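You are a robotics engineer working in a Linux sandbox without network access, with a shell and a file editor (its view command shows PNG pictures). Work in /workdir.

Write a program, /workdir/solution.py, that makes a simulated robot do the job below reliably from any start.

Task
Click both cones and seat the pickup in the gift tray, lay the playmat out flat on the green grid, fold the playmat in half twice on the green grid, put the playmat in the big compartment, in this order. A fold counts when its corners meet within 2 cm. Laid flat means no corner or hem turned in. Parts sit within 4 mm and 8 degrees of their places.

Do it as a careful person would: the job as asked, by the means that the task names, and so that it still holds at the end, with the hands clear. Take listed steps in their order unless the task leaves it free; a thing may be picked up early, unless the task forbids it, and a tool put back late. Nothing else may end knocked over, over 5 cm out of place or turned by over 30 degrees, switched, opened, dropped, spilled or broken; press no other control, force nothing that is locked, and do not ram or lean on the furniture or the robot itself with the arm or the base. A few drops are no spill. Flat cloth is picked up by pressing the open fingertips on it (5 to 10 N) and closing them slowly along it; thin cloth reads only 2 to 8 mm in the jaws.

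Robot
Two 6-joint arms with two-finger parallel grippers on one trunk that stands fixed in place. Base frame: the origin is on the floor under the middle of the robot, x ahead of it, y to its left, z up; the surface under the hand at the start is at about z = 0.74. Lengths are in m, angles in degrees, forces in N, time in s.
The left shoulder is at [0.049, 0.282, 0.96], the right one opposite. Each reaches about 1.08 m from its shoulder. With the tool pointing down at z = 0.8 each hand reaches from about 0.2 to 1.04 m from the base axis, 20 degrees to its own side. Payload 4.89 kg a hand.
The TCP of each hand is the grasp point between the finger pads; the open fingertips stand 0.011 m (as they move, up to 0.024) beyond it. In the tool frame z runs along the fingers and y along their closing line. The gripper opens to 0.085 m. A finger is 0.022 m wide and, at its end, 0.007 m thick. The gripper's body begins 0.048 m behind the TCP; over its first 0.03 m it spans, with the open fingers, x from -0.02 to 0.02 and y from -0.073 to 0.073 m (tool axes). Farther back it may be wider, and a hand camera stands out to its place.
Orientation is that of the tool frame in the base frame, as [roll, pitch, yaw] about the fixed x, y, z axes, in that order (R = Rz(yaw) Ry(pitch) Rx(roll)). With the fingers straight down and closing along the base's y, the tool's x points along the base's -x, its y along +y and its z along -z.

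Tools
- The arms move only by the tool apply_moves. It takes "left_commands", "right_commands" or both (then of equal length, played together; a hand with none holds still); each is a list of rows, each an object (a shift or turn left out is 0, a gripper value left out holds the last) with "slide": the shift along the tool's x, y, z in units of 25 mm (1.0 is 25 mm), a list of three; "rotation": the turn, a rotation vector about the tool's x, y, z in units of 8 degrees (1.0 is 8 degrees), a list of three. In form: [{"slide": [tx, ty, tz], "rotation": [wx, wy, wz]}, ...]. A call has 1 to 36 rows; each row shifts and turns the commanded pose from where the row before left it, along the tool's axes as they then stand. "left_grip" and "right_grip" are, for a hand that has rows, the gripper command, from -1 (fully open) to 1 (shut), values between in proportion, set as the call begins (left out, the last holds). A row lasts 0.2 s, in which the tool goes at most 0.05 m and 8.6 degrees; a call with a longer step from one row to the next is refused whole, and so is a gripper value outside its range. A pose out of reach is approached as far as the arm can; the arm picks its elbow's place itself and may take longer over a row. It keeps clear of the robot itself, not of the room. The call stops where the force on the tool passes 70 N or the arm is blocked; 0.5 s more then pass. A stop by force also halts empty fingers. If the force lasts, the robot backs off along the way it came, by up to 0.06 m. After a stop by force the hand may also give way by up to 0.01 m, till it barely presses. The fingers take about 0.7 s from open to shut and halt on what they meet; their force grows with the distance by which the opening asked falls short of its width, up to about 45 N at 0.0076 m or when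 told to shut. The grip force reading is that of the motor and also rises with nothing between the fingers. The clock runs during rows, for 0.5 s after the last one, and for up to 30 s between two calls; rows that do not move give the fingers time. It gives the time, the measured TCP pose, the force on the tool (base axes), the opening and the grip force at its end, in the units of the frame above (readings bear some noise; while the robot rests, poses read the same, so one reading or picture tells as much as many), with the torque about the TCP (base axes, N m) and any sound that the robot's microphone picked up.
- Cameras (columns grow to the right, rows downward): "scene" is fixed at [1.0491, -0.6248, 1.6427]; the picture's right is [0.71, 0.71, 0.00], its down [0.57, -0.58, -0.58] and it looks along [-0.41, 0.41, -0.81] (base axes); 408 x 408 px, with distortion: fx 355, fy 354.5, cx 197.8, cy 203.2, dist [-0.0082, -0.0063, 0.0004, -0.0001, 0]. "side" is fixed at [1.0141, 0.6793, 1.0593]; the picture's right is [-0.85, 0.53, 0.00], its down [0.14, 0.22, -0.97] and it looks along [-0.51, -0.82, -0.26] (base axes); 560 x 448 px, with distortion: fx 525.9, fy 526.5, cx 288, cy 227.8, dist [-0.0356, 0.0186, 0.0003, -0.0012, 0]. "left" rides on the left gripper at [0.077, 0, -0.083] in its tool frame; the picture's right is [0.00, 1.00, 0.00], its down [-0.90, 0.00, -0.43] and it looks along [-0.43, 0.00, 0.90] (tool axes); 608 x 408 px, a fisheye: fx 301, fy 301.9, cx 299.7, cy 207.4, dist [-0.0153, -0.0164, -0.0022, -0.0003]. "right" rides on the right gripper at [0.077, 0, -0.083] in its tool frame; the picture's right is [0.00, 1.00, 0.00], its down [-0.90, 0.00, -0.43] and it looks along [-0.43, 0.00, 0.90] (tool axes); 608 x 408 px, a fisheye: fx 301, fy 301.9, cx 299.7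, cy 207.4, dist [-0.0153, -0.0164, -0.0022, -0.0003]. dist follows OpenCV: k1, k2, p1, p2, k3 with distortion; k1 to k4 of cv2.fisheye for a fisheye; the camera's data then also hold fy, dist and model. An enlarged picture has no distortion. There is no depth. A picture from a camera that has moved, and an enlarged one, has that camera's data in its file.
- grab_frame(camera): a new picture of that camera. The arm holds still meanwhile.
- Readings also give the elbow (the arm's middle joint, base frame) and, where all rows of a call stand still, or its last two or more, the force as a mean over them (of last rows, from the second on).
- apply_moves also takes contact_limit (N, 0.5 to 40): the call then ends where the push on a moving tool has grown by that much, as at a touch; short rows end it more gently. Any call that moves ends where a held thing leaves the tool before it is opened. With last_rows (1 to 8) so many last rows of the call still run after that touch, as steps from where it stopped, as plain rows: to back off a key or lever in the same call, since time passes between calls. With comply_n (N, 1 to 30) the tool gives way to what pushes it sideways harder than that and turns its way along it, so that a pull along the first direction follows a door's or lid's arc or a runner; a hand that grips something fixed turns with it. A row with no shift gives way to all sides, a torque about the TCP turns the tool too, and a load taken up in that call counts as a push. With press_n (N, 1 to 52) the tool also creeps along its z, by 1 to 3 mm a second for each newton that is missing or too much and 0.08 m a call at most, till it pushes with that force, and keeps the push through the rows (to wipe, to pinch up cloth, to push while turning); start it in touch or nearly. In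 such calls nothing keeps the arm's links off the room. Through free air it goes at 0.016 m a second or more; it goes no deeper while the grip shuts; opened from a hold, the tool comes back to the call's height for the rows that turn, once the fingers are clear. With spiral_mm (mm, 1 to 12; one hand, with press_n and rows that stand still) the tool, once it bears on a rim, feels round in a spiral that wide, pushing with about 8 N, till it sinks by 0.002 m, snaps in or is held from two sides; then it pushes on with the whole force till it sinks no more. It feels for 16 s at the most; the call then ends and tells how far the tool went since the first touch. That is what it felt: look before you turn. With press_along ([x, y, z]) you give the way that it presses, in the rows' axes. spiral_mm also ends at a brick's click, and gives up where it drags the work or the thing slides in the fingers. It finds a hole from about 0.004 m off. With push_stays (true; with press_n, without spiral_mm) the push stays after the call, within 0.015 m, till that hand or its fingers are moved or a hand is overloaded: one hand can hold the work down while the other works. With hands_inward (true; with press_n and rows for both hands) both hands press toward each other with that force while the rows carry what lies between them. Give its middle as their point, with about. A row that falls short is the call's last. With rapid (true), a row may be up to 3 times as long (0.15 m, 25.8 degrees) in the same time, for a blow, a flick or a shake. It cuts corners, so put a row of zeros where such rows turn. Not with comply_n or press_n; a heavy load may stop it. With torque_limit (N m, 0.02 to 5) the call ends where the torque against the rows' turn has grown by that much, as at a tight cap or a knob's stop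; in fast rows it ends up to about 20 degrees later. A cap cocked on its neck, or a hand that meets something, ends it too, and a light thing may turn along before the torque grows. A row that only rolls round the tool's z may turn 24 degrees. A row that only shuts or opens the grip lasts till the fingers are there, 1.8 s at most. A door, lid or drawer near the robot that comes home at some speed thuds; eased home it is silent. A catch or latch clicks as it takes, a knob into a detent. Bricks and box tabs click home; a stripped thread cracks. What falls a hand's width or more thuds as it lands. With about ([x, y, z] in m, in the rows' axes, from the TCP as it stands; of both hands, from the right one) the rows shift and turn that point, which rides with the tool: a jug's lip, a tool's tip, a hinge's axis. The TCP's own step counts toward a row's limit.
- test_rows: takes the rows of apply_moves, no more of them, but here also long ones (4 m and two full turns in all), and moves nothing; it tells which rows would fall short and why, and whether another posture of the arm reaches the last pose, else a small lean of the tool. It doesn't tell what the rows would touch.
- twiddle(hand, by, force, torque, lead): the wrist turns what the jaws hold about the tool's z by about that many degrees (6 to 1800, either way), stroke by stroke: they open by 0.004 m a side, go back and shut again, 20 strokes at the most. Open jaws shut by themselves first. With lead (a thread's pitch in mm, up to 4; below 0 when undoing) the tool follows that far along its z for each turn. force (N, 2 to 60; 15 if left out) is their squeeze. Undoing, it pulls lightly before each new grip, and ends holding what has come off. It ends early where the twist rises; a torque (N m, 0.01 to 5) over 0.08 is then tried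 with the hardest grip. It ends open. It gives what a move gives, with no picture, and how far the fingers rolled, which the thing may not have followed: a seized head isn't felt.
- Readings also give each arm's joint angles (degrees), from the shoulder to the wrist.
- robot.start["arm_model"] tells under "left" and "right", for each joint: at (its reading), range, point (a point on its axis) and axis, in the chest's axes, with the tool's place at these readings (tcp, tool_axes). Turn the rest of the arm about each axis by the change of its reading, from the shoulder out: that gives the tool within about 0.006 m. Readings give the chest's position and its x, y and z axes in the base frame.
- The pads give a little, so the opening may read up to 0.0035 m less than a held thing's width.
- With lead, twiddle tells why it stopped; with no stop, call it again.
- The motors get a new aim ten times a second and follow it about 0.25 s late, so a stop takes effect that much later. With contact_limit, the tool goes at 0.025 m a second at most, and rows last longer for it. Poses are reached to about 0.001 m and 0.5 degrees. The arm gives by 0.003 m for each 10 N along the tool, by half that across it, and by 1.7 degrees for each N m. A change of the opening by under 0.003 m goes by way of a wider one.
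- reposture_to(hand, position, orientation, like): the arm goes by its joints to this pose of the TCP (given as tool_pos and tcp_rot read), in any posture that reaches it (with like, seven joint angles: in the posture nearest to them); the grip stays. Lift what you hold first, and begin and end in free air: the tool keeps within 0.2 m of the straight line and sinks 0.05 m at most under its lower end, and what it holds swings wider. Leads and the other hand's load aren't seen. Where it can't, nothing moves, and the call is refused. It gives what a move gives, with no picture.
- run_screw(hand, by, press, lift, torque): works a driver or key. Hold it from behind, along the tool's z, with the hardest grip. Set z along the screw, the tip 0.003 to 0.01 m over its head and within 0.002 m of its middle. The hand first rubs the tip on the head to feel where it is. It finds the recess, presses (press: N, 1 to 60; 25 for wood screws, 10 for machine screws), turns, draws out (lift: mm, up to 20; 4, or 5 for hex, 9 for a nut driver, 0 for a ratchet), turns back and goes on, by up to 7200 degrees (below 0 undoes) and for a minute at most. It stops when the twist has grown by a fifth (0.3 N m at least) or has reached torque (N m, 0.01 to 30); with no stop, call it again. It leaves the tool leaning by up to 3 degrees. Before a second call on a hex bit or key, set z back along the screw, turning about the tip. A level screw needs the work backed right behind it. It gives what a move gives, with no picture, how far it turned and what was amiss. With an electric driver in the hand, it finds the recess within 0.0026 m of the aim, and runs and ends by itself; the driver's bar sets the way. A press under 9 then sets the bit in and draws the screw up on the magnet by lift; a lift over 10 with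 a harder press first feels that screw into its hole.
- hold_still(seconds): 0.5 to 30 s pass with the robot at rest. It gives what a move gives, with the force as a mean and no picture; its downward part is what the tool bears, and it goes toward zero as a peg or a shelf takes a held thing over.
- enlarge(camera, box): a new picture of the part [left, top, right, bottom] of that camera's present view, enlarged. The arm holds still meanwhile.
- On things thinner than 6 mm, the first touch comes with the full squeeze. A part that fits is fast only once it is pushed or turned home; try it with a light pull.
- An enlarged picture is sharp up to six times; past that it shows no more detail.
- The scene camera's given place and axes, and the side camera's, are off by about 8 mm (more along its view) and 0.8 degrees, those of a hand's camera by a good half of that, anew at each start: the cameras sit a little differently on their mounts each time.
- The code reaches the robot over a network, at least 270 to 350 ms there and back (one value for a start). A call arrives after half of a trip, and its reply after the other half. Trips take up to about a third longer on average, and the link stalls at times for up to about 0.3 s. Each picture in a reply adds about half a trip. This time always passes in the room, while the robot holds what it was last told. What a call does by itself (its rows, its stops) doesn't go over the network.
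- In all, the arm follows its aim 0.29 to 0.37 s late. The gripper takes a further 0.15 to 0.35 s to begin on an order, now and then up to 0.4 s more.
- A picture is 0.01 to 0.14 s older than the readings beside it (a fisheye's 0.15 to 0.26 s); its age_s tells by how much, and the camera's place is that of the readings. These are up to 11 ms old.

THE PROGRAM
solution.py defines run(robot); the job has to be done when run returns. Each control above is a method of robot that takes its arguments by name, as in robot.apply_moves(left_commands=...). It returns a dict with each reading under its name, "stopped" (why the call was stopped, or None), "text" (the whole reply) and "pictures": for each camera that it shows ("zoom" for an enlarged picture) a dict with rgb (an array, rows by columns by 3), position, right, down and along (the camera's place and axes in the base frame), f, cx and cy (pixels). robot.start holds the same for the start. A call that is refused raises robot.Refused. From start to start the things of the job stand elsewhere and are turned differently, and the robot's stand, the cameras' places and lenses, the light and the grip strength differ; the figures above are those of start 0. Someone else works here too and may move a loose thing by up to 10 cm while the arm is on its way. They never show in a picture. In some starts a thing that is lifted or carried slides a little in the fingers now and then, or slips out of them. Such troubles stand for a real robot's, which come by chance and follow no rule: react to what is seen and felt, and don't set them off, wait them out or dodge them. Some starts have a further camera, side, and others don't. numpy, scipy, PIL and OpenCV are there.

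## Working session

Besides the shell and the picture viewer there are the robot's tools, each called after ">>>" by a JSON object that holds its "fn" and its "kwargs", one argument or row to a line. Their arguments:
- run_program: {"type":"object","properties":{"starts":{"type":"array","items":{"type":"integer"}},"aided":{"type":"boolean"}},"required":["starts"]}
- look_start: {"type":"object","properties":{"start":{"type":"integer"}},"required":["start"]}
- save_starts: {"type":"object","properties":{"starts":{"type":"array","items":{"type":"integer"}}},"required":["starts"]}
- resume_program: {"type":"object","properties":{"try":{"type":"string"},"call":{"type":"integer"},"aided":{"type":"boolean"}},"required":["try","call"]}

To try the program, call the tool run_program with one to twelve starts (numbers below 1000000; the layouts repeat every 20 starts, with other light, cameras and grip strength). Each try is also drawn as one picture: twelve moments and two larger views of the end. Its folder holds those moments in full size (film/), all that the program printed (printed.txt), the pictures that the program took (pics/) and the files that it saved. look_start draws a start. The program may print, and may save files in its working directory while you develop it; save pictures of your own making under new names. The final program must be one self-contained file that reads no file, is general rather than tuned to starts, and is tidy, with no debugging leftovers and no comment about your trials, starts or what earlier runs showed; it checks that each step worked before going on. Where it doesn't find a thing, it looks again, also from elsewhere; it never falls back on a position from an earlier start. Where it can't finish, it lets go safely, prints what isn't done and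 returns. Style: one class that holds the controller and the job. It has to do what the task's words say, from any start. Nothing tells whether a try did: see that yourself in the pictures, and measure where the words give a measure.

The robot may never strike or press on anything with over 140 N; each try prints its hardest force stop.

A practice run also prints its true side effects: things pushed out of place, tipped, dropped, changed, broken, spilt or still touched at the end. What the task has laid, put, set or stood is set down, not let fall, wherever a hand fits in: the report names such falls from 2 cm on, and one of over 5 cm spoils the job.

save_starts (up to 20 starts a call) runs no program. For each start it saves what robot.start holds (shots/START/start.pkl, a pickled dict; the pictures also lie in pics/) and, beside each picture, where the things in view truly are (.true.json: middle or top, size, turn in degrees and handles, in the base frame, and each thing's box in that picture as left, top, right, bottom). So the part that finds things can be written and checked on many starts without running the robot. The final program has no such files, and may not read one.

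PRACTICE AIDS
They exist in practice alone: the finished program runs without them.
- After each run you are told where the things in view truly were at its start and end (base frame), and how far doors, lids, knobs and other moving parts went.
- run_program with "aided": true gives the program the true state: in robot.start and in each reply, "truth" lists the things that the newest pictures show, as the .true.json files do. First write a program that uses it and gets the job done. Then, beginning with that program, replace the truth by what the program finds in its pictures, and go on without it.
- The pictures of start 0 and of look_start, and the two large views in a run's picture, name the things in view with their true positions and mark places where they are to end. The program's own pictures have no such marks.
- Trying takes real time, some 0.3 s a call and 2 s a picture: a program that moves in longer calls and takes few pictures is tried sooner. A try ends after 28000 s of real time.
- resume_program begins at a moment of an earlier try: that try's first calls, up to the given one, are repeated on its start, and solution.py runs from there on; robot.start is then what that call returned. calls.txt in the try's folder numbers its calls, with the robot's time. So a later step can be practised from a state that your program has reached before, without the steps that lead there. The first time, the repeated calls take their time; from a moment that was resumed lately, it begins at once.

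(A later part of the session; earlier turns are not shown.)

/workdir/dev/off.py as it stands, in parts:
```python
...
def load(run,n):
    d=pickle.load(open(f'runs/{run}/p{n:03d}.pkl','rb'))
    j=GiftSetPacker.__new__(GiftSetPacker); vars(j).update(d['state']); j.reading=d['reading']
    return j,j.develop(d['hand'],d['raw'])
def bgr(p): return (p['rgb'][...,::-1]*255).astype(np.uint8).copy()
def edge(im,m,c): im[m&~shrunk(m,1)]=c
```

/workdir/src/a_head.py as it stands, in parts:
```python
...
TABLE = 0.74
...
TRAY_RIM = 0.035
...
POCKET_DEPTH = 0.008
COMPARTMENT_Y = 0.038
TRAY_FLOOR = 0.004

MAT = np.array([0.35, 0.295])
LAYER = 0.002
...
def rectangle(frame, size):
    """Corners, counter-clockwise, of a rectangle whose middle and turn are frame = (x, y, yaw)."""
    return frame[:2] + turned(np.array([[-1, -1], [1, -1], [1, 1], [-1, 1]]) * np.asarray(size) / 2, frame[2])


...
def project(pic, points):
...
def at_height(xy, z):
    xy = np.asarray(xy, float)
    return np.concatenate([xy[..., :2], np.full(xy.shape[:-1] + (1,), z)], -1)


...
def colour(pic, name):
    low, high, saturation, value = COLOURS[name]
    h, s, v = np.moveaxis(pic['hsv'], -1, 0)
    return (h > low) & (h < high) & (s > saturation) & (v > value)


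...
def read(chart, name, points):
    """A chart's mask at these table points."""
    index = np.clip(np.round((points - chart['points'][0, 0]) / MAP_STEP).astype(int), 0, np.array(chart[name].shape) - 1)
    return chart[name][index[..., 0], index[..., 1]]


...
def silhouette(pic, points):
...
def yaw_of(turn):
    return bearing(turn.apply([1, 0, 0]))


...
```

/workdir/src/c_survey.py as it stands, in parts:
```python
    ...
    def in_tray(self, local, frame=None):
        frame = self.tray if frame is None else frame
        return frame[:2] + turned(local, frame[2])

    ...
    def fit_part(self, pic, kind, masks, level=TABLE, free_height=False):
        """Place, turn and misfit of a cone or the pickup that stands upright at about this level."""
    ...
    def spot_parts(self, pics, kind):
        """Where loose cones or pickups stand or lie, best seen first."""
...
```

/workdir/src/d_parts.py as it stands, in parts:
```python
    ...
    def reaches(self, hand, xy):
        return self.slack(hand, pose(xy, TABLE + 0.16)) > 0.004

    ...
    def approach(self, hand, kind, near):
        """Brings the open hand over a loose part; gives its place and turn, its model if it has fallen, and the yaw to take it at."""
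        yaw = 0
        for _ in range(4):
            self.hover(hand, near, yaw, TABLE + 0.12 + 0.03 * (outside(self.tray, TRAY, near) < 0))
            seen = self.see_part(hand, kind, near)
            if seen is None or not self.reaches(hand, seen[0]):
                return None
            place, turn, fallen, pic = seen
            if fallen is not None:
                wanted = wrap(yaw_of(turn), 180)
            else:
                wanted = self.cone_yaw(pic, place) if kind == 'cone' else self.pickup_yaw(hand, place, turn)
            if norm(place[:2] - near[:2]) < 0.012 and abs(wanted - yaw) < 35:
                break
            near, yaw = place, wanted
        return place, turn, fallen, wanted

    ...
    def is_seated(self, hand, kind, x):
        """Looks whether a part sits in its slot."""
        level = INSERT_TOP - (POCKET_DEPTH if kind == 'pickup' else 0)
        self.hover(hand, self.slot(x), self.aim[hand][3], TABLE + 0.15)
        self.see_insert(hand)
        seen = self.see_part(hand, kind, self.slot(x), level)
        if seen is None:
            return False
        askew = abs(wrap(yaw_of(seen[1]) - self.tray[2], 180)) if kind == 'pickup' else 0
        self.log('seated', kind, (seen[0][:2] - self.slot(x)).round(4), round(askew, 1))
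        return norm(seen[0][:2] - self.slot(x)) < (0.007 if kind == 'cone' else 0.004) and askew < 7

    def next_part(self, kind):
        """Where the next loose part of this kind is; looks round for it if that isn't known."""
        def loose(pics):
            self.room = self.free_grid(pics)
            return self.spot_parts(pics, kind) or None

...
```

```bash
cd /workdir; cat src/c_survey.py; ls runs/039_start27/p0[12]*.pkl; cat dev/off.py
```

```text
    # ---------------------------------------------------------------- survey

    def find_grid(self, pics):
        """Middle and turn of the green grid, from its colour."""
        points = lattice(np.array([0.7, 0, 0]), (1.0, 1.6), 0.004)
        green = np.any([sample(pic, colour(pic, 'teal'), at_height(points, TABLE)) > 0.5 for pic in pics], 0)
        found = patches(grown(shrunk(green, 2), 2), 6, 2000)
        if not found:
            return None
        middle, size, yaw = cv2.minAreaRect(points[found[0]].astype(np.float32))
        if abs(wrap(yaw, 180)) > 45:
            size, yaw = size[::-1], yaw + 90
        return np.array([*middle, wrap(yaw, 180)]) if np.abs(size - GRID).max() < 0.04 else None

    def grid_marks(self, pic):
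        """Points on the grid's inner lines, as rows of: pixel, the grid axis across the line, the line's offset."""
        step = 0.0005
        points = at_height(lattice(self.grid, GRID, step), TABLE)
        green = shrunk(sample(pic, colour(pic, 'teal'), points) > 0.5, 6)
        light = np.log(sample(pic, pic['rgb'].sum(-1), points) + 0.05)
        marks = []
        for axis, cells in enumerate(GRID_CELLS):
            flip = (lambda a: a.swapaxes(0, axis))
            ridge, usable, where = -ndimage.gaussian_filter(flip(light), (2, 5), order=(2, 0)), flip(green), flip(points)
            for line, j in itertools.product(range(1, cells), range(30, ridge.shape[1] - 30, 24)):
                first = round((len(ridge) - 1) * line / cells) - 36
                profile = ridge[first:first + 73, j]
                i = int(np.argmax(profile))
                if usable[first:first + 73, j].all() and 0 < i < 72 and profile[i] > 5 * np.median(np.abs(profile)):
                    a, b, c = profile[i - 1:i + 2]
                    p, q = where[first + i, j], where[first + i + 1, j]
                    marks.append([*project(pic, p + (q - p) * (a - c) / (a - 2 * b + c) / 2), axis,
                                  (line / cells - 0.5) * GRID[axis]])
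        return np.array(marks).reshape(-1, 4)

    def calibrate(self, pics):
        """Finds both cameras' true mounts and the grid's place, such that all views agree on the grid's lines."""
        marks = [self.grid_marks(pic) for pic in pics]

        def misfit(x):
            errors = [x[:12] / np.tile([0.004] * 3 + [0.008] * 3, 2) * 0.3]
            for pic, m in zip(pics, marks):
                view = self.mounted(pic, x[6 * HANDS.index(pic['hand']):][:6])
                local = turned(on_plane(view, m[:, :2]) - x[12:14], -x[14] * 100)
                errors.append((np.where(m[:, 2] == 0, local[:, 0], local[:, 1]) - m[:, 3]) * 1000)
            return np.concatenate(errors)

        fit = least_squares(misfit, np.r_[np.zeros(12), self.grid / [1, 1, 100]], loss='soft_l1', f_scale=0.3, x_scale=0.01)
        self.mount = {'left': fit.x[:6], 'right': fit.x[6:12]}
        self.grid = fit.x[12:] * [1, 1, 100]
        self.log('calib', [len(m) for m in marks], np.median(np.abs(fit.fun)).round(3), (fit.x[:12] * 1000).round(1), self.grid.round(4))
        good = [pic['hand'] for pic, m in zip(pics, marks) if len(m) > 40]
        return np.median(np.abs(fit.fun)) < 0.5 and all(good.count(hand) >= 3 for hand in HANDS)

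    def sweep(self, stops):
        """Pictures from both hands at each stop (x, the left hand's y, the right hand's y, z, the left hand's yaw)."""
        pics = []
        for x, left, right, z, yaw in stops:
            goals = {'left': pose((x, left), z, yaw), 'right': pose((x, right), z, -yaw)}
            self.travel({hand: self.within_reach(hand, goal) for hand, goal in goals.items()}, settle=1, grips=dict.fromkeys(HANDS, OPEN))
            pics += [self.look(hand) for hand in HANDS]
        return pics

    def survey(self):
        """Finds the grid, calibrates the cameras on it, and finds the gift tray and the parts."""
        pics = self.set_up_cameras()
        for stop in [(0.52, 0.25, -0.25, TABLE + 0.36, 0), (0.65, 0.2, -0.2, TABLE + 0.36, 0), None]:
            self.grid = self.find_grid(pics)
            if self.grid is not None:
                break
            require(stop, 'the green grid was not found')
            pics += self.sweep([stop])
        x, y = self.grid[:2]
        for stops in ([(x, y + 0.17, y - 0.17, TABLE + 0.22, -75), (x - 0.12, y + 0.28, y - 0.24, TABLE + 0.33, 0),
                       (x + 0.02, y + 0.2, y - 0.2, TABLE + 0.22, 40)],
                      [(x - 0.05, y + 0.36, y + 0.02, TABLE + 0.25, -30), (x - 0.05, y - 0.02, y - 0.36, TABLE + 0.25, -30)]):
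            pics += self.sweep(stops)
            calibrated = self.calibrate(pics)
            if calibrated:
                break
        require(calibrated, 'the hand cameras could not be calibrated on the grid')
        return [self.mounted(pic, self.mount[pic['hand']]) for pic in pics]

    def search(self, find):
        """Looks over the table from more and more places till find(pictures) gives something."""
        x, y = self.grid[:2]
        pics = []
        for stop in [(x - 0.08, y + 0.22, y - 0.22, TABLE + 0.33, 0), (x - 0.1, y + 0.45, y - 0.45, TABLE + 0.3, 0),
                     (x + 0.08, y + 0.2, y - 0.2, TABLE + 0.25, 0), (x, y + 0.3, y - 0.3, TABLE + 0.25, -70)]:
            pics += self.sweep([stop])
            found = find(pics)
            if found is not None:
                return found
        return None

    def spot_tray(self, pics):
        """Middle and turn of the gift tray from its blue outline; its -y end is the one with the white insert."""
        fits = []
        for pic in pics:
            for body in patches(colour(pic, 'blue') & ~pic['hidden'], 1, 1500)[:2]:
                mask = ndimage.binary_propagation(body, np.ones((3, 3)), (body | colour(pic, 'bluish')) & ~shrunk(pic['hidden'], 1))
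                middle, size, yaw = cv2.minAreaRect(on_plane(pic, outline(mask), TABLE + 0.02).astype(np.float32))
                if min(size) < 0.18 or max(size) > 0.45:
                    continue
                for start in (yaw, yaw + 90):
                    place, turn, misfit = fit_outline(pic, [(mask, TRAY_BOX)], at_height(middle, TABLE), spin(start), (0, 1, 5), 0.001)
                    frame = np.array([*place[:2], yaw_of(turn)])
                    ends = [sample(pic, mask, at_height(lattice(np.r_[self.in_tray((0, y), frame), frame[2]], (0.2, 0.04), 0.005), INSERT_TOP)).mean()
                            for y in (INSERT_Y, -INSERT_Y)]
                    if abs(ends[0] - ends[1]) > 0.4:
                        fits.append((misfit, frame + [0, 0, 180 * (ends[0] > ends[1])]))
        misfit, frame = min(fits, key=lambda fit: fit[0], default=(1, None))
        return frame if misfit < 0.005 else None

    def in_tray(self, local, frame=None):
        frame = self.tray if frame is None else frame
        return frame[:2] + turned(local, frame[2])

    def fit_insert(self, pic, frame):
        """Refines the tray's frame on the seams and the inner edge of the white insert; None if they don't show."""
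        step, inner = 0.00025, INSERT_Y + INSERT_DEPTH / 2
        across = np.arange(-0.006, 0.006, step)
        probes = [((side * POCKET[0] / 2, INSERT_Y + y), 0) for side in (-1, 1) for y in (-0.028, -0.025, -0.022, 0.022, 0.026, 0.03, 0.034)]
        probes += [((x, inner), 1) for x in np.arange(-0.1, 0.101, 0.01)]
        behind = turned(pic['position'][:2] - frame[:2], -frame[2])[1] > inner
        hits = []
        for local, axis in probes:
            level = TABLE + TRAY_FLOOR if axis and behind else INSERT_TOP
            line = local + across[:, None] * np.eye(2)[axis]
            strip = line[:, None] + np.linspace(-0.001, 0.001, 5)[:, None] * np.eye(2)[1 - axis]
            red = np.log(sample(pic, pic['rgb'][..., 0], at_height(self.in_tray(strip, frame), level)).mean(1) + 0.05)
            signal = ndimage.gaussian_filter1d(red, 2, order=2 - axis, mode='nearest') * (-1 if axis else 1)
            i = int(np.argmax(signal))
            if 3 < i < len(line) - 4 and red[:4].min() > math.log(0.3) and signal[i] > (0.04 if axis else 0.004) and (axis or red[-4:].min() > math.log(0.3)):
                hits.append((self.in_tray(line[i], frame), axis, local[axis]))
        axes = [axis for _, axis, _ in hits]
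        if axes.count(0) < 4 or axes.count(1) < 6:
            return None

        def misfit(x):
            return [(turned(point - x[:2], -x[2])[axis] - offset) * 1000 for point, axis, offset in hits]

        fit = least_squares(misfit, frame, loss='cauchy', f_scale=0.3, x_scale=[0.001, 0.001, 0.3])
        agree = np.abs(fit.fun) < 0.6
        self.log('insert', fit.x.round(4), axes.count(0), axes.count(1), agree.mean().round(2))
        return fit.x if all(agree[np.array(axes) == axis].sum() >= 4 for axis in (0, 1)) and agree.mean() > 0.6 else None

    def part_masks(self, pic, kind, scale):
        """Patches of a picture that may be a cone or the pickup, as lists of masks; scale is in pixels a metre."""
        if kind == 'cone':
            lime = grown(colour(pic, 'lime') & (pic['hsv'][..., 1] > 0.3), 0.004 * scale)
            masks = patches(colour(pic, 'orange'), 0.012 * scale, 8e-5 * scale ** 2)
            return [[m] for m in masks if (m & lime).sum() < 0.5 * m.sum() and np.median(pic['hsv'][m][:, 0]) > 12]
        blue, yellow = colour(pic, 'blue'), colour(pic, 'yellow')
        roofs = patches(shrunk(yellow, 1) & grown(blue, 0.012 * scale), 0.002 * scale, 5e-5 * scale ** 2)
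        bodies = [body for body in patches(blue | yellow, 0.004 * scale, 4e-4 * scale ** 2) if (body & blue).any()]
        return [[body, *[grown(roof, 2) & yellow for roof in roofs if (body & roof).any()][:1]] for body in bodies]

    def fit_part(self, pic, kind, masks, level=TABLE, free_height=False):
        """Place, turn and misfit of a cone or the pickup that stands upright at about this level."""
        middle, size, yaw = cv2.minAreaRect(on_plane(pic, outline(masks[0]), level + 0.012).astype(np.float32))
        if max(size) > 0.12 or (kind == 'pickup' and len(masks) < 2):
            return at_height(middle, level), spin(0), 1.0
        free = (0, 1, 2) if free_height else (0, 1)
        if kind == 'cone':
            return fit_outline(pic, [(masks[0], CONE)], at_height(middle, level), spin(0), free)
        yaw += 90 * (size[0] < size[1])
        return min((fit_outline(pic, list(zip(masks, (PICKUP, ROOF))), at_height(middle, level), spin(start), free + (5,))
                    for start in (yaw, yaw + 180)), key=lambda fit: fit[2])

    def fit_fallen(self, pic, kind, mask, level=TABLE):
        """Place, turn (its top points along x), misfit and model of a cone or the pickup that has fallen over."""
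        middle, size, yaw = cv2.minAreaRect(on_plane(pic, outline(mask), level + 0.012).astype(np.float32))
        if not 0.02 < max(size) < 0.12:
            return at_height(middle, level), spin(0), 1.0, None
        yaw += 90 * ((size[0] < size[1]) == (kind == 'cone'))
        return min(((*fit_outline(pic, [(mask, model)], at_height(middle, level), spin(yaw + flip), (0, 1, 5)), model)
                    for model in FALLEN[kind] for flip in (0, 180)), key=lambda fit: fit[2])

    def spot_parts(self, pics, kind):
        """Where loose cones or pickups stand or lie, best seen first."""
        sightings = []
        for pic in pics:
            scale = pic['focus'][0] / (pic['position'][2] - TABLE) * 0.7
            for masks in self.part_masks(pic, kind, scale):
                place, _, misfit = self.fit_part(pic, kind, masks)
                if misfit > 0.003:
                    place, _, misfit, _ = self.fit_fallen(pic, kind, masks[0])
                    misfit += 0.001
                slant = norm(place[:2] - pic['position'][:2]) / (pic['position'][2] - TABLE)
                packed = any(norm(on_plane(pic, outline(masks[0]), INSERT_TOP + 0.01).mean(0) - self.slot(x)) < 0.025 for x in self.seated)
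                if misfit < 0.003 and slant < 1.3 and -0.25 < place[0] - self.grid[0] < 0.4 and not packed:
                    sightings.append((misfit + 0.001 * slant, place[:2]))
        found = []
        for score, place in sorted(sightings, key=lambda s: s[0]):
            if all(norm(place - other) > 0.024 for other in found):
                found.append(place)
                self.log('spot', kind, place.round(3), round(score, 4))
        return found
runs/039_start27/p010.pkl
runs/039_start27/p011.pkl
runs/039_start27/p012.pkl
runs/039_start27/p013.pkl
runs/039_start27/p014.pkl
runs/039_start27/p015.pkl
runs/039_start27/p016.pkl
runs/039_start27/p017.pkl
runs/039_start27/p018.pkl
runs/039_start27/p019.pkl
runs/039_start27/p020.pkl
runs/039_start27/p021.pkl
runs/039_start27/p022.pkl
runs/039_start27/p023.pkl
runs/039_start27/p024.pkl
runs/039_start27/p025.pkl
runs/039_start27/p026.pkl
runs/039_start27/p027.pkl
runs/039_start27/p028.pkl
runs/039_start27/p029.pkl
import sys,json,pickle,time,glob
sys.path.insert(0,'dev'); from mont import mont
exec(''.join(open(f).read() for f in sorted(glob.glob('src/[a-y]_*.py'))))
np.set_printoptions(suppress=True, linewidth=200)
GiftSetPacker.log=lambda s,*a: print(*a)
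GiftSetPacker.say=lambda s,*a: None
def load(run,n):
    d=pickle.load(open(f'runs/{run}/p{n:03d}.pkl','rb'))
    j=GiftSetPacker.__new__(GiftSetPacker); vars(j).update(d['state']); j.reading=d['reading']
    return j,j.develop(d['hand'],d['raw'])
def bgr(p): return (p['rgb'][...,::-1]*255).astype(np.uint8).copy()
def edge(im,m,c): im[m&~shrunk(m,1)]=c
```

```bash
cd /workdir; cat > /tmp/t.py <<'E'
exec(open('dev/off.py').read())
ims=[]
for n in range(25,34):
    try: j,p=load('039_start27',n)
    except Exception as e: print(n,e); continue
    if p['hand']!='right': continue
    uv=project(p,np.array([*j.in_tray((0,0.03)),TABLE])); print(n,p['hand'],uv,j.reading['clock'])
    im=bgr(p); u,v=np.clip(uv,[110,110],[498,298]).astype(int)
    ims.append(cv2.resize(im[v-110:v+110,u-110:u+110],(480,480),interpolation=cv2.INTER_CUBIC))
cv2.imwrite('/tmp/a.png',np.hstack(ims))
E
python3 /tmp/t.py
```

```text
26 right [297.62519155 172.98624396] 107.6
27 right [-1063.65969553   454.97436069] 116.0
28 right [  60.85539817 1096.69356007] 120.3
29 right [145.6342488  689.95210069] 129.6
31 right [299.12818963 173.19948449] 139.7
33 right [452.25119919 197.05591331] 143.6
```

View /tmp/a.png

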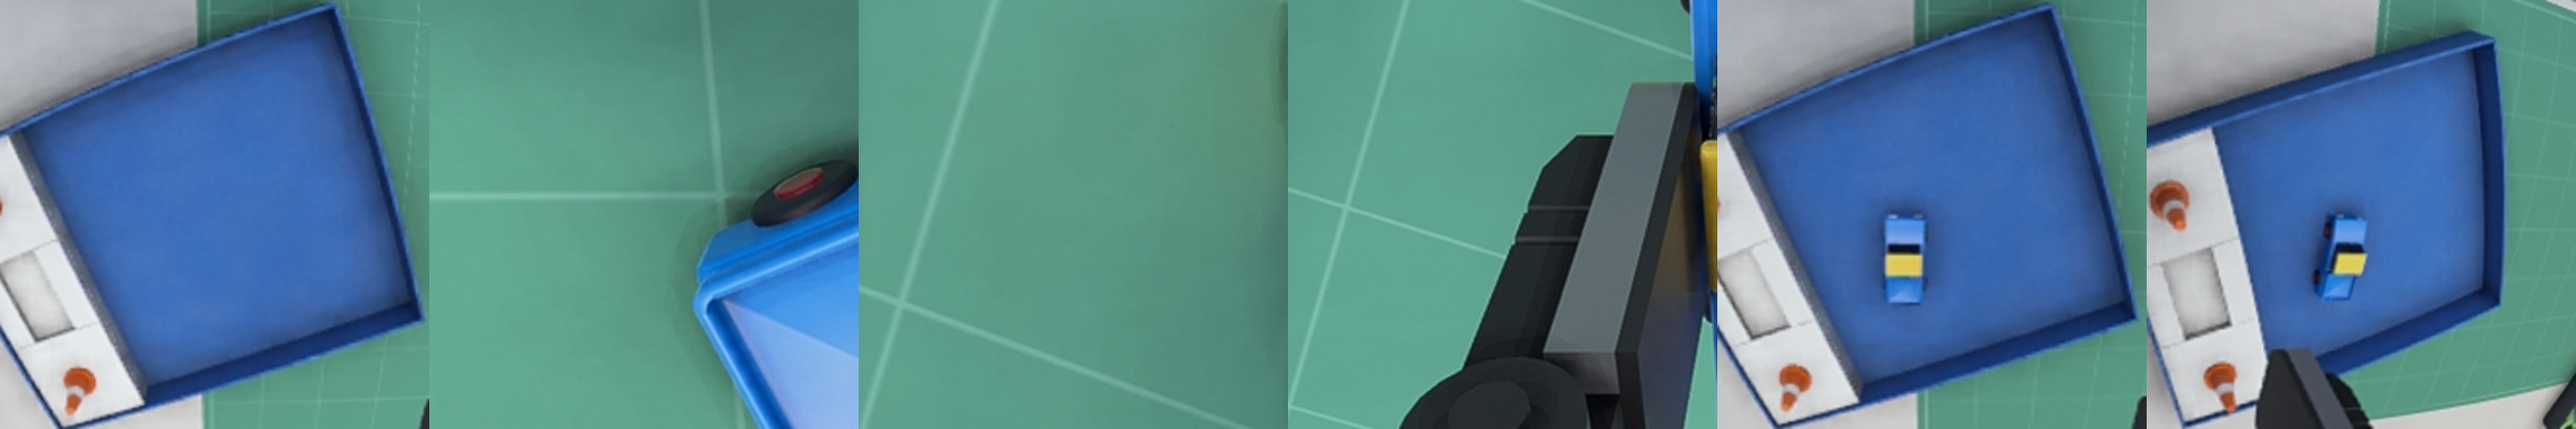

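```bash
cd /workdir; python3 - <<'E'
import re
p='src/c_survey.py'; s=open(p).read()
s=s.replace('''    def part_masks(self, pic, kind, scale):''','''    def toy_blue(self, pic):
        """The pixels that may show the pickup's body: blue ones, and in the blue compartment those unlike its floor."""
        opening = rectangle(np.r_[self.in_tray((0, COMPARTMENT_Y)), self.tray[2]], COMPARTMENT - 0.008)
        opening = np.linspace(opening, np.roll(opening, 1, 0), 8).reshape(-1, 2)
        floor = silhouette(pic, at_height(opening, TABLE + TRAY_FLOOR)) & silhouette(pic, at_height(opening, TABLE + TRAY_RIM)) & ~pic['hidden']
        blue = colour(pic, 'blue')
        if (floor & blue).sum() < 1000:
            return blue
        shade = cv2.GaussianBlur(pic['rgb'], (0, 0), 0.7) / np.percentile(pic['rgb'][floor & blue], 60, axis=0)
        odd = floor & ((shade[..., 1] > 1.17) | (shade[..., 2] < 0.45) | (shade[..., 2] > 1.2 * shade[..., 0] + 0.15))
        return odd | (blue & ~ndimage.binary_propagation(floor & blue, mask=blue))

    def part_masks(self, pic, kind, scale):''')
s=s.replace("blue, yellow = colour(pic, 'blue'), colour(pic, 'yellow')","blue, yellow = self.toy_blue(pic), colour(pic, 'yellow')")
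open(p,'w').write(s)
p='src/a_head.py'; s=open(p).read()
s=s.replace("COMPARTMENT_Y = 0.038\n","COMPARTMENT = np.array([0.234, 0.227])\nCOMPARTMENT_Y = 0.038\n")
s=s.replace("MAT = np.array([0.35, 0.295])","MAT = np.array([0.355, 0.297])")
open(p,'w').write(s)
p='src/d_parts.py'; s=open(p).read()
s=s.replace('''            if seen is None or not self.reaches(hand, seen[0]):
                return None
            place, turn, fallen, pic = seen
''','''            if seen is None:
                return None
            place, turn, fallen, pic = seen
            if not self.reaches(hand, place):
                self.loose[kind].insert(0, place[:2])
                return None
''')
open(p,'w').write(s)
E
cat > /tmp/t.py <<'E'
exec(open('dev/off.py').read())
ims=[]
for n in (26,31,33,35,37):
    j,p=load('039_start27',n)
    uv=project(p,np.array([*j.in_tray((0,0.03)),TABLE])); print(n,p['hand'],j.spot_parts([p],'pickup'))
    im=bgr(p); edge(im,j.toy_blue(p),(0,0,255)); u,v=np.clip(uv,[110,110],[498,298]).astype(int)
    for m in j.part_masks(p,'pickup',p['focus'][0]/(p['position'][2]-TABLE)*.7):
        r=j.fit_part(p,'pickup',m,TABLE+.004,True); print(r[0],yaw_of(r[1]),r[2])
    ims.append(cv2.resize(im[v-110:v+110,u-110:u+110],(400,400),interpolation=cv2.INTER_CUBIC))
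cv2.imwrite('/tmp/a.png',np.hstack(ims))
E
python3 /tmp/t.py
```

```text
spot pickup [ 0.601 -0.031] 0.0021
26 right [array([ 0.60083616, -0.0305891 ])]
[ 0.60390511 -0.0215533   0.72974283] 113.63449120317897 0.001025594161151895
[ 0.69011015 -0.54731435  0.744     ] 0.0 1.0
spot pickup [ 0.669 -0.38 ] 0.0024
31 right [array([ 0.6686497 , -0.37984604])]
[ 0.68703167 -0.38026062  0.7014119 ] 179.87878500803006 0.0006806768519165567
[ 0.70515841 -0.54237521  0.744     ] 0.0 1.0
spot pickup [ 0.669 -0.377] 0.002
33 right [array([ 0.66928036, -0.37677103])]
[ 0.67624068 -0.36990542  0.72858553] 176.39444069393963 0.0009252474728589616
spot pickup [ 0.668 -0.378] 0.002
35 right [array([ 0.66759481, -0.37840277])]
[ 0.66372096 -0.38157557  0.71444674] -2.2500591133546677 0.0018233118265573018
[ 0.69056737 -0.3775236   0.744     ] 0.0 1.0
spot pickup [ 0.667 -0.377] 0.0013
37 right [array([ 0.66724893, -0.37730062])]
[ 0.66879245 -0.37322933  0.73118319] 177.72643711568526 0.0006220549214207407
```

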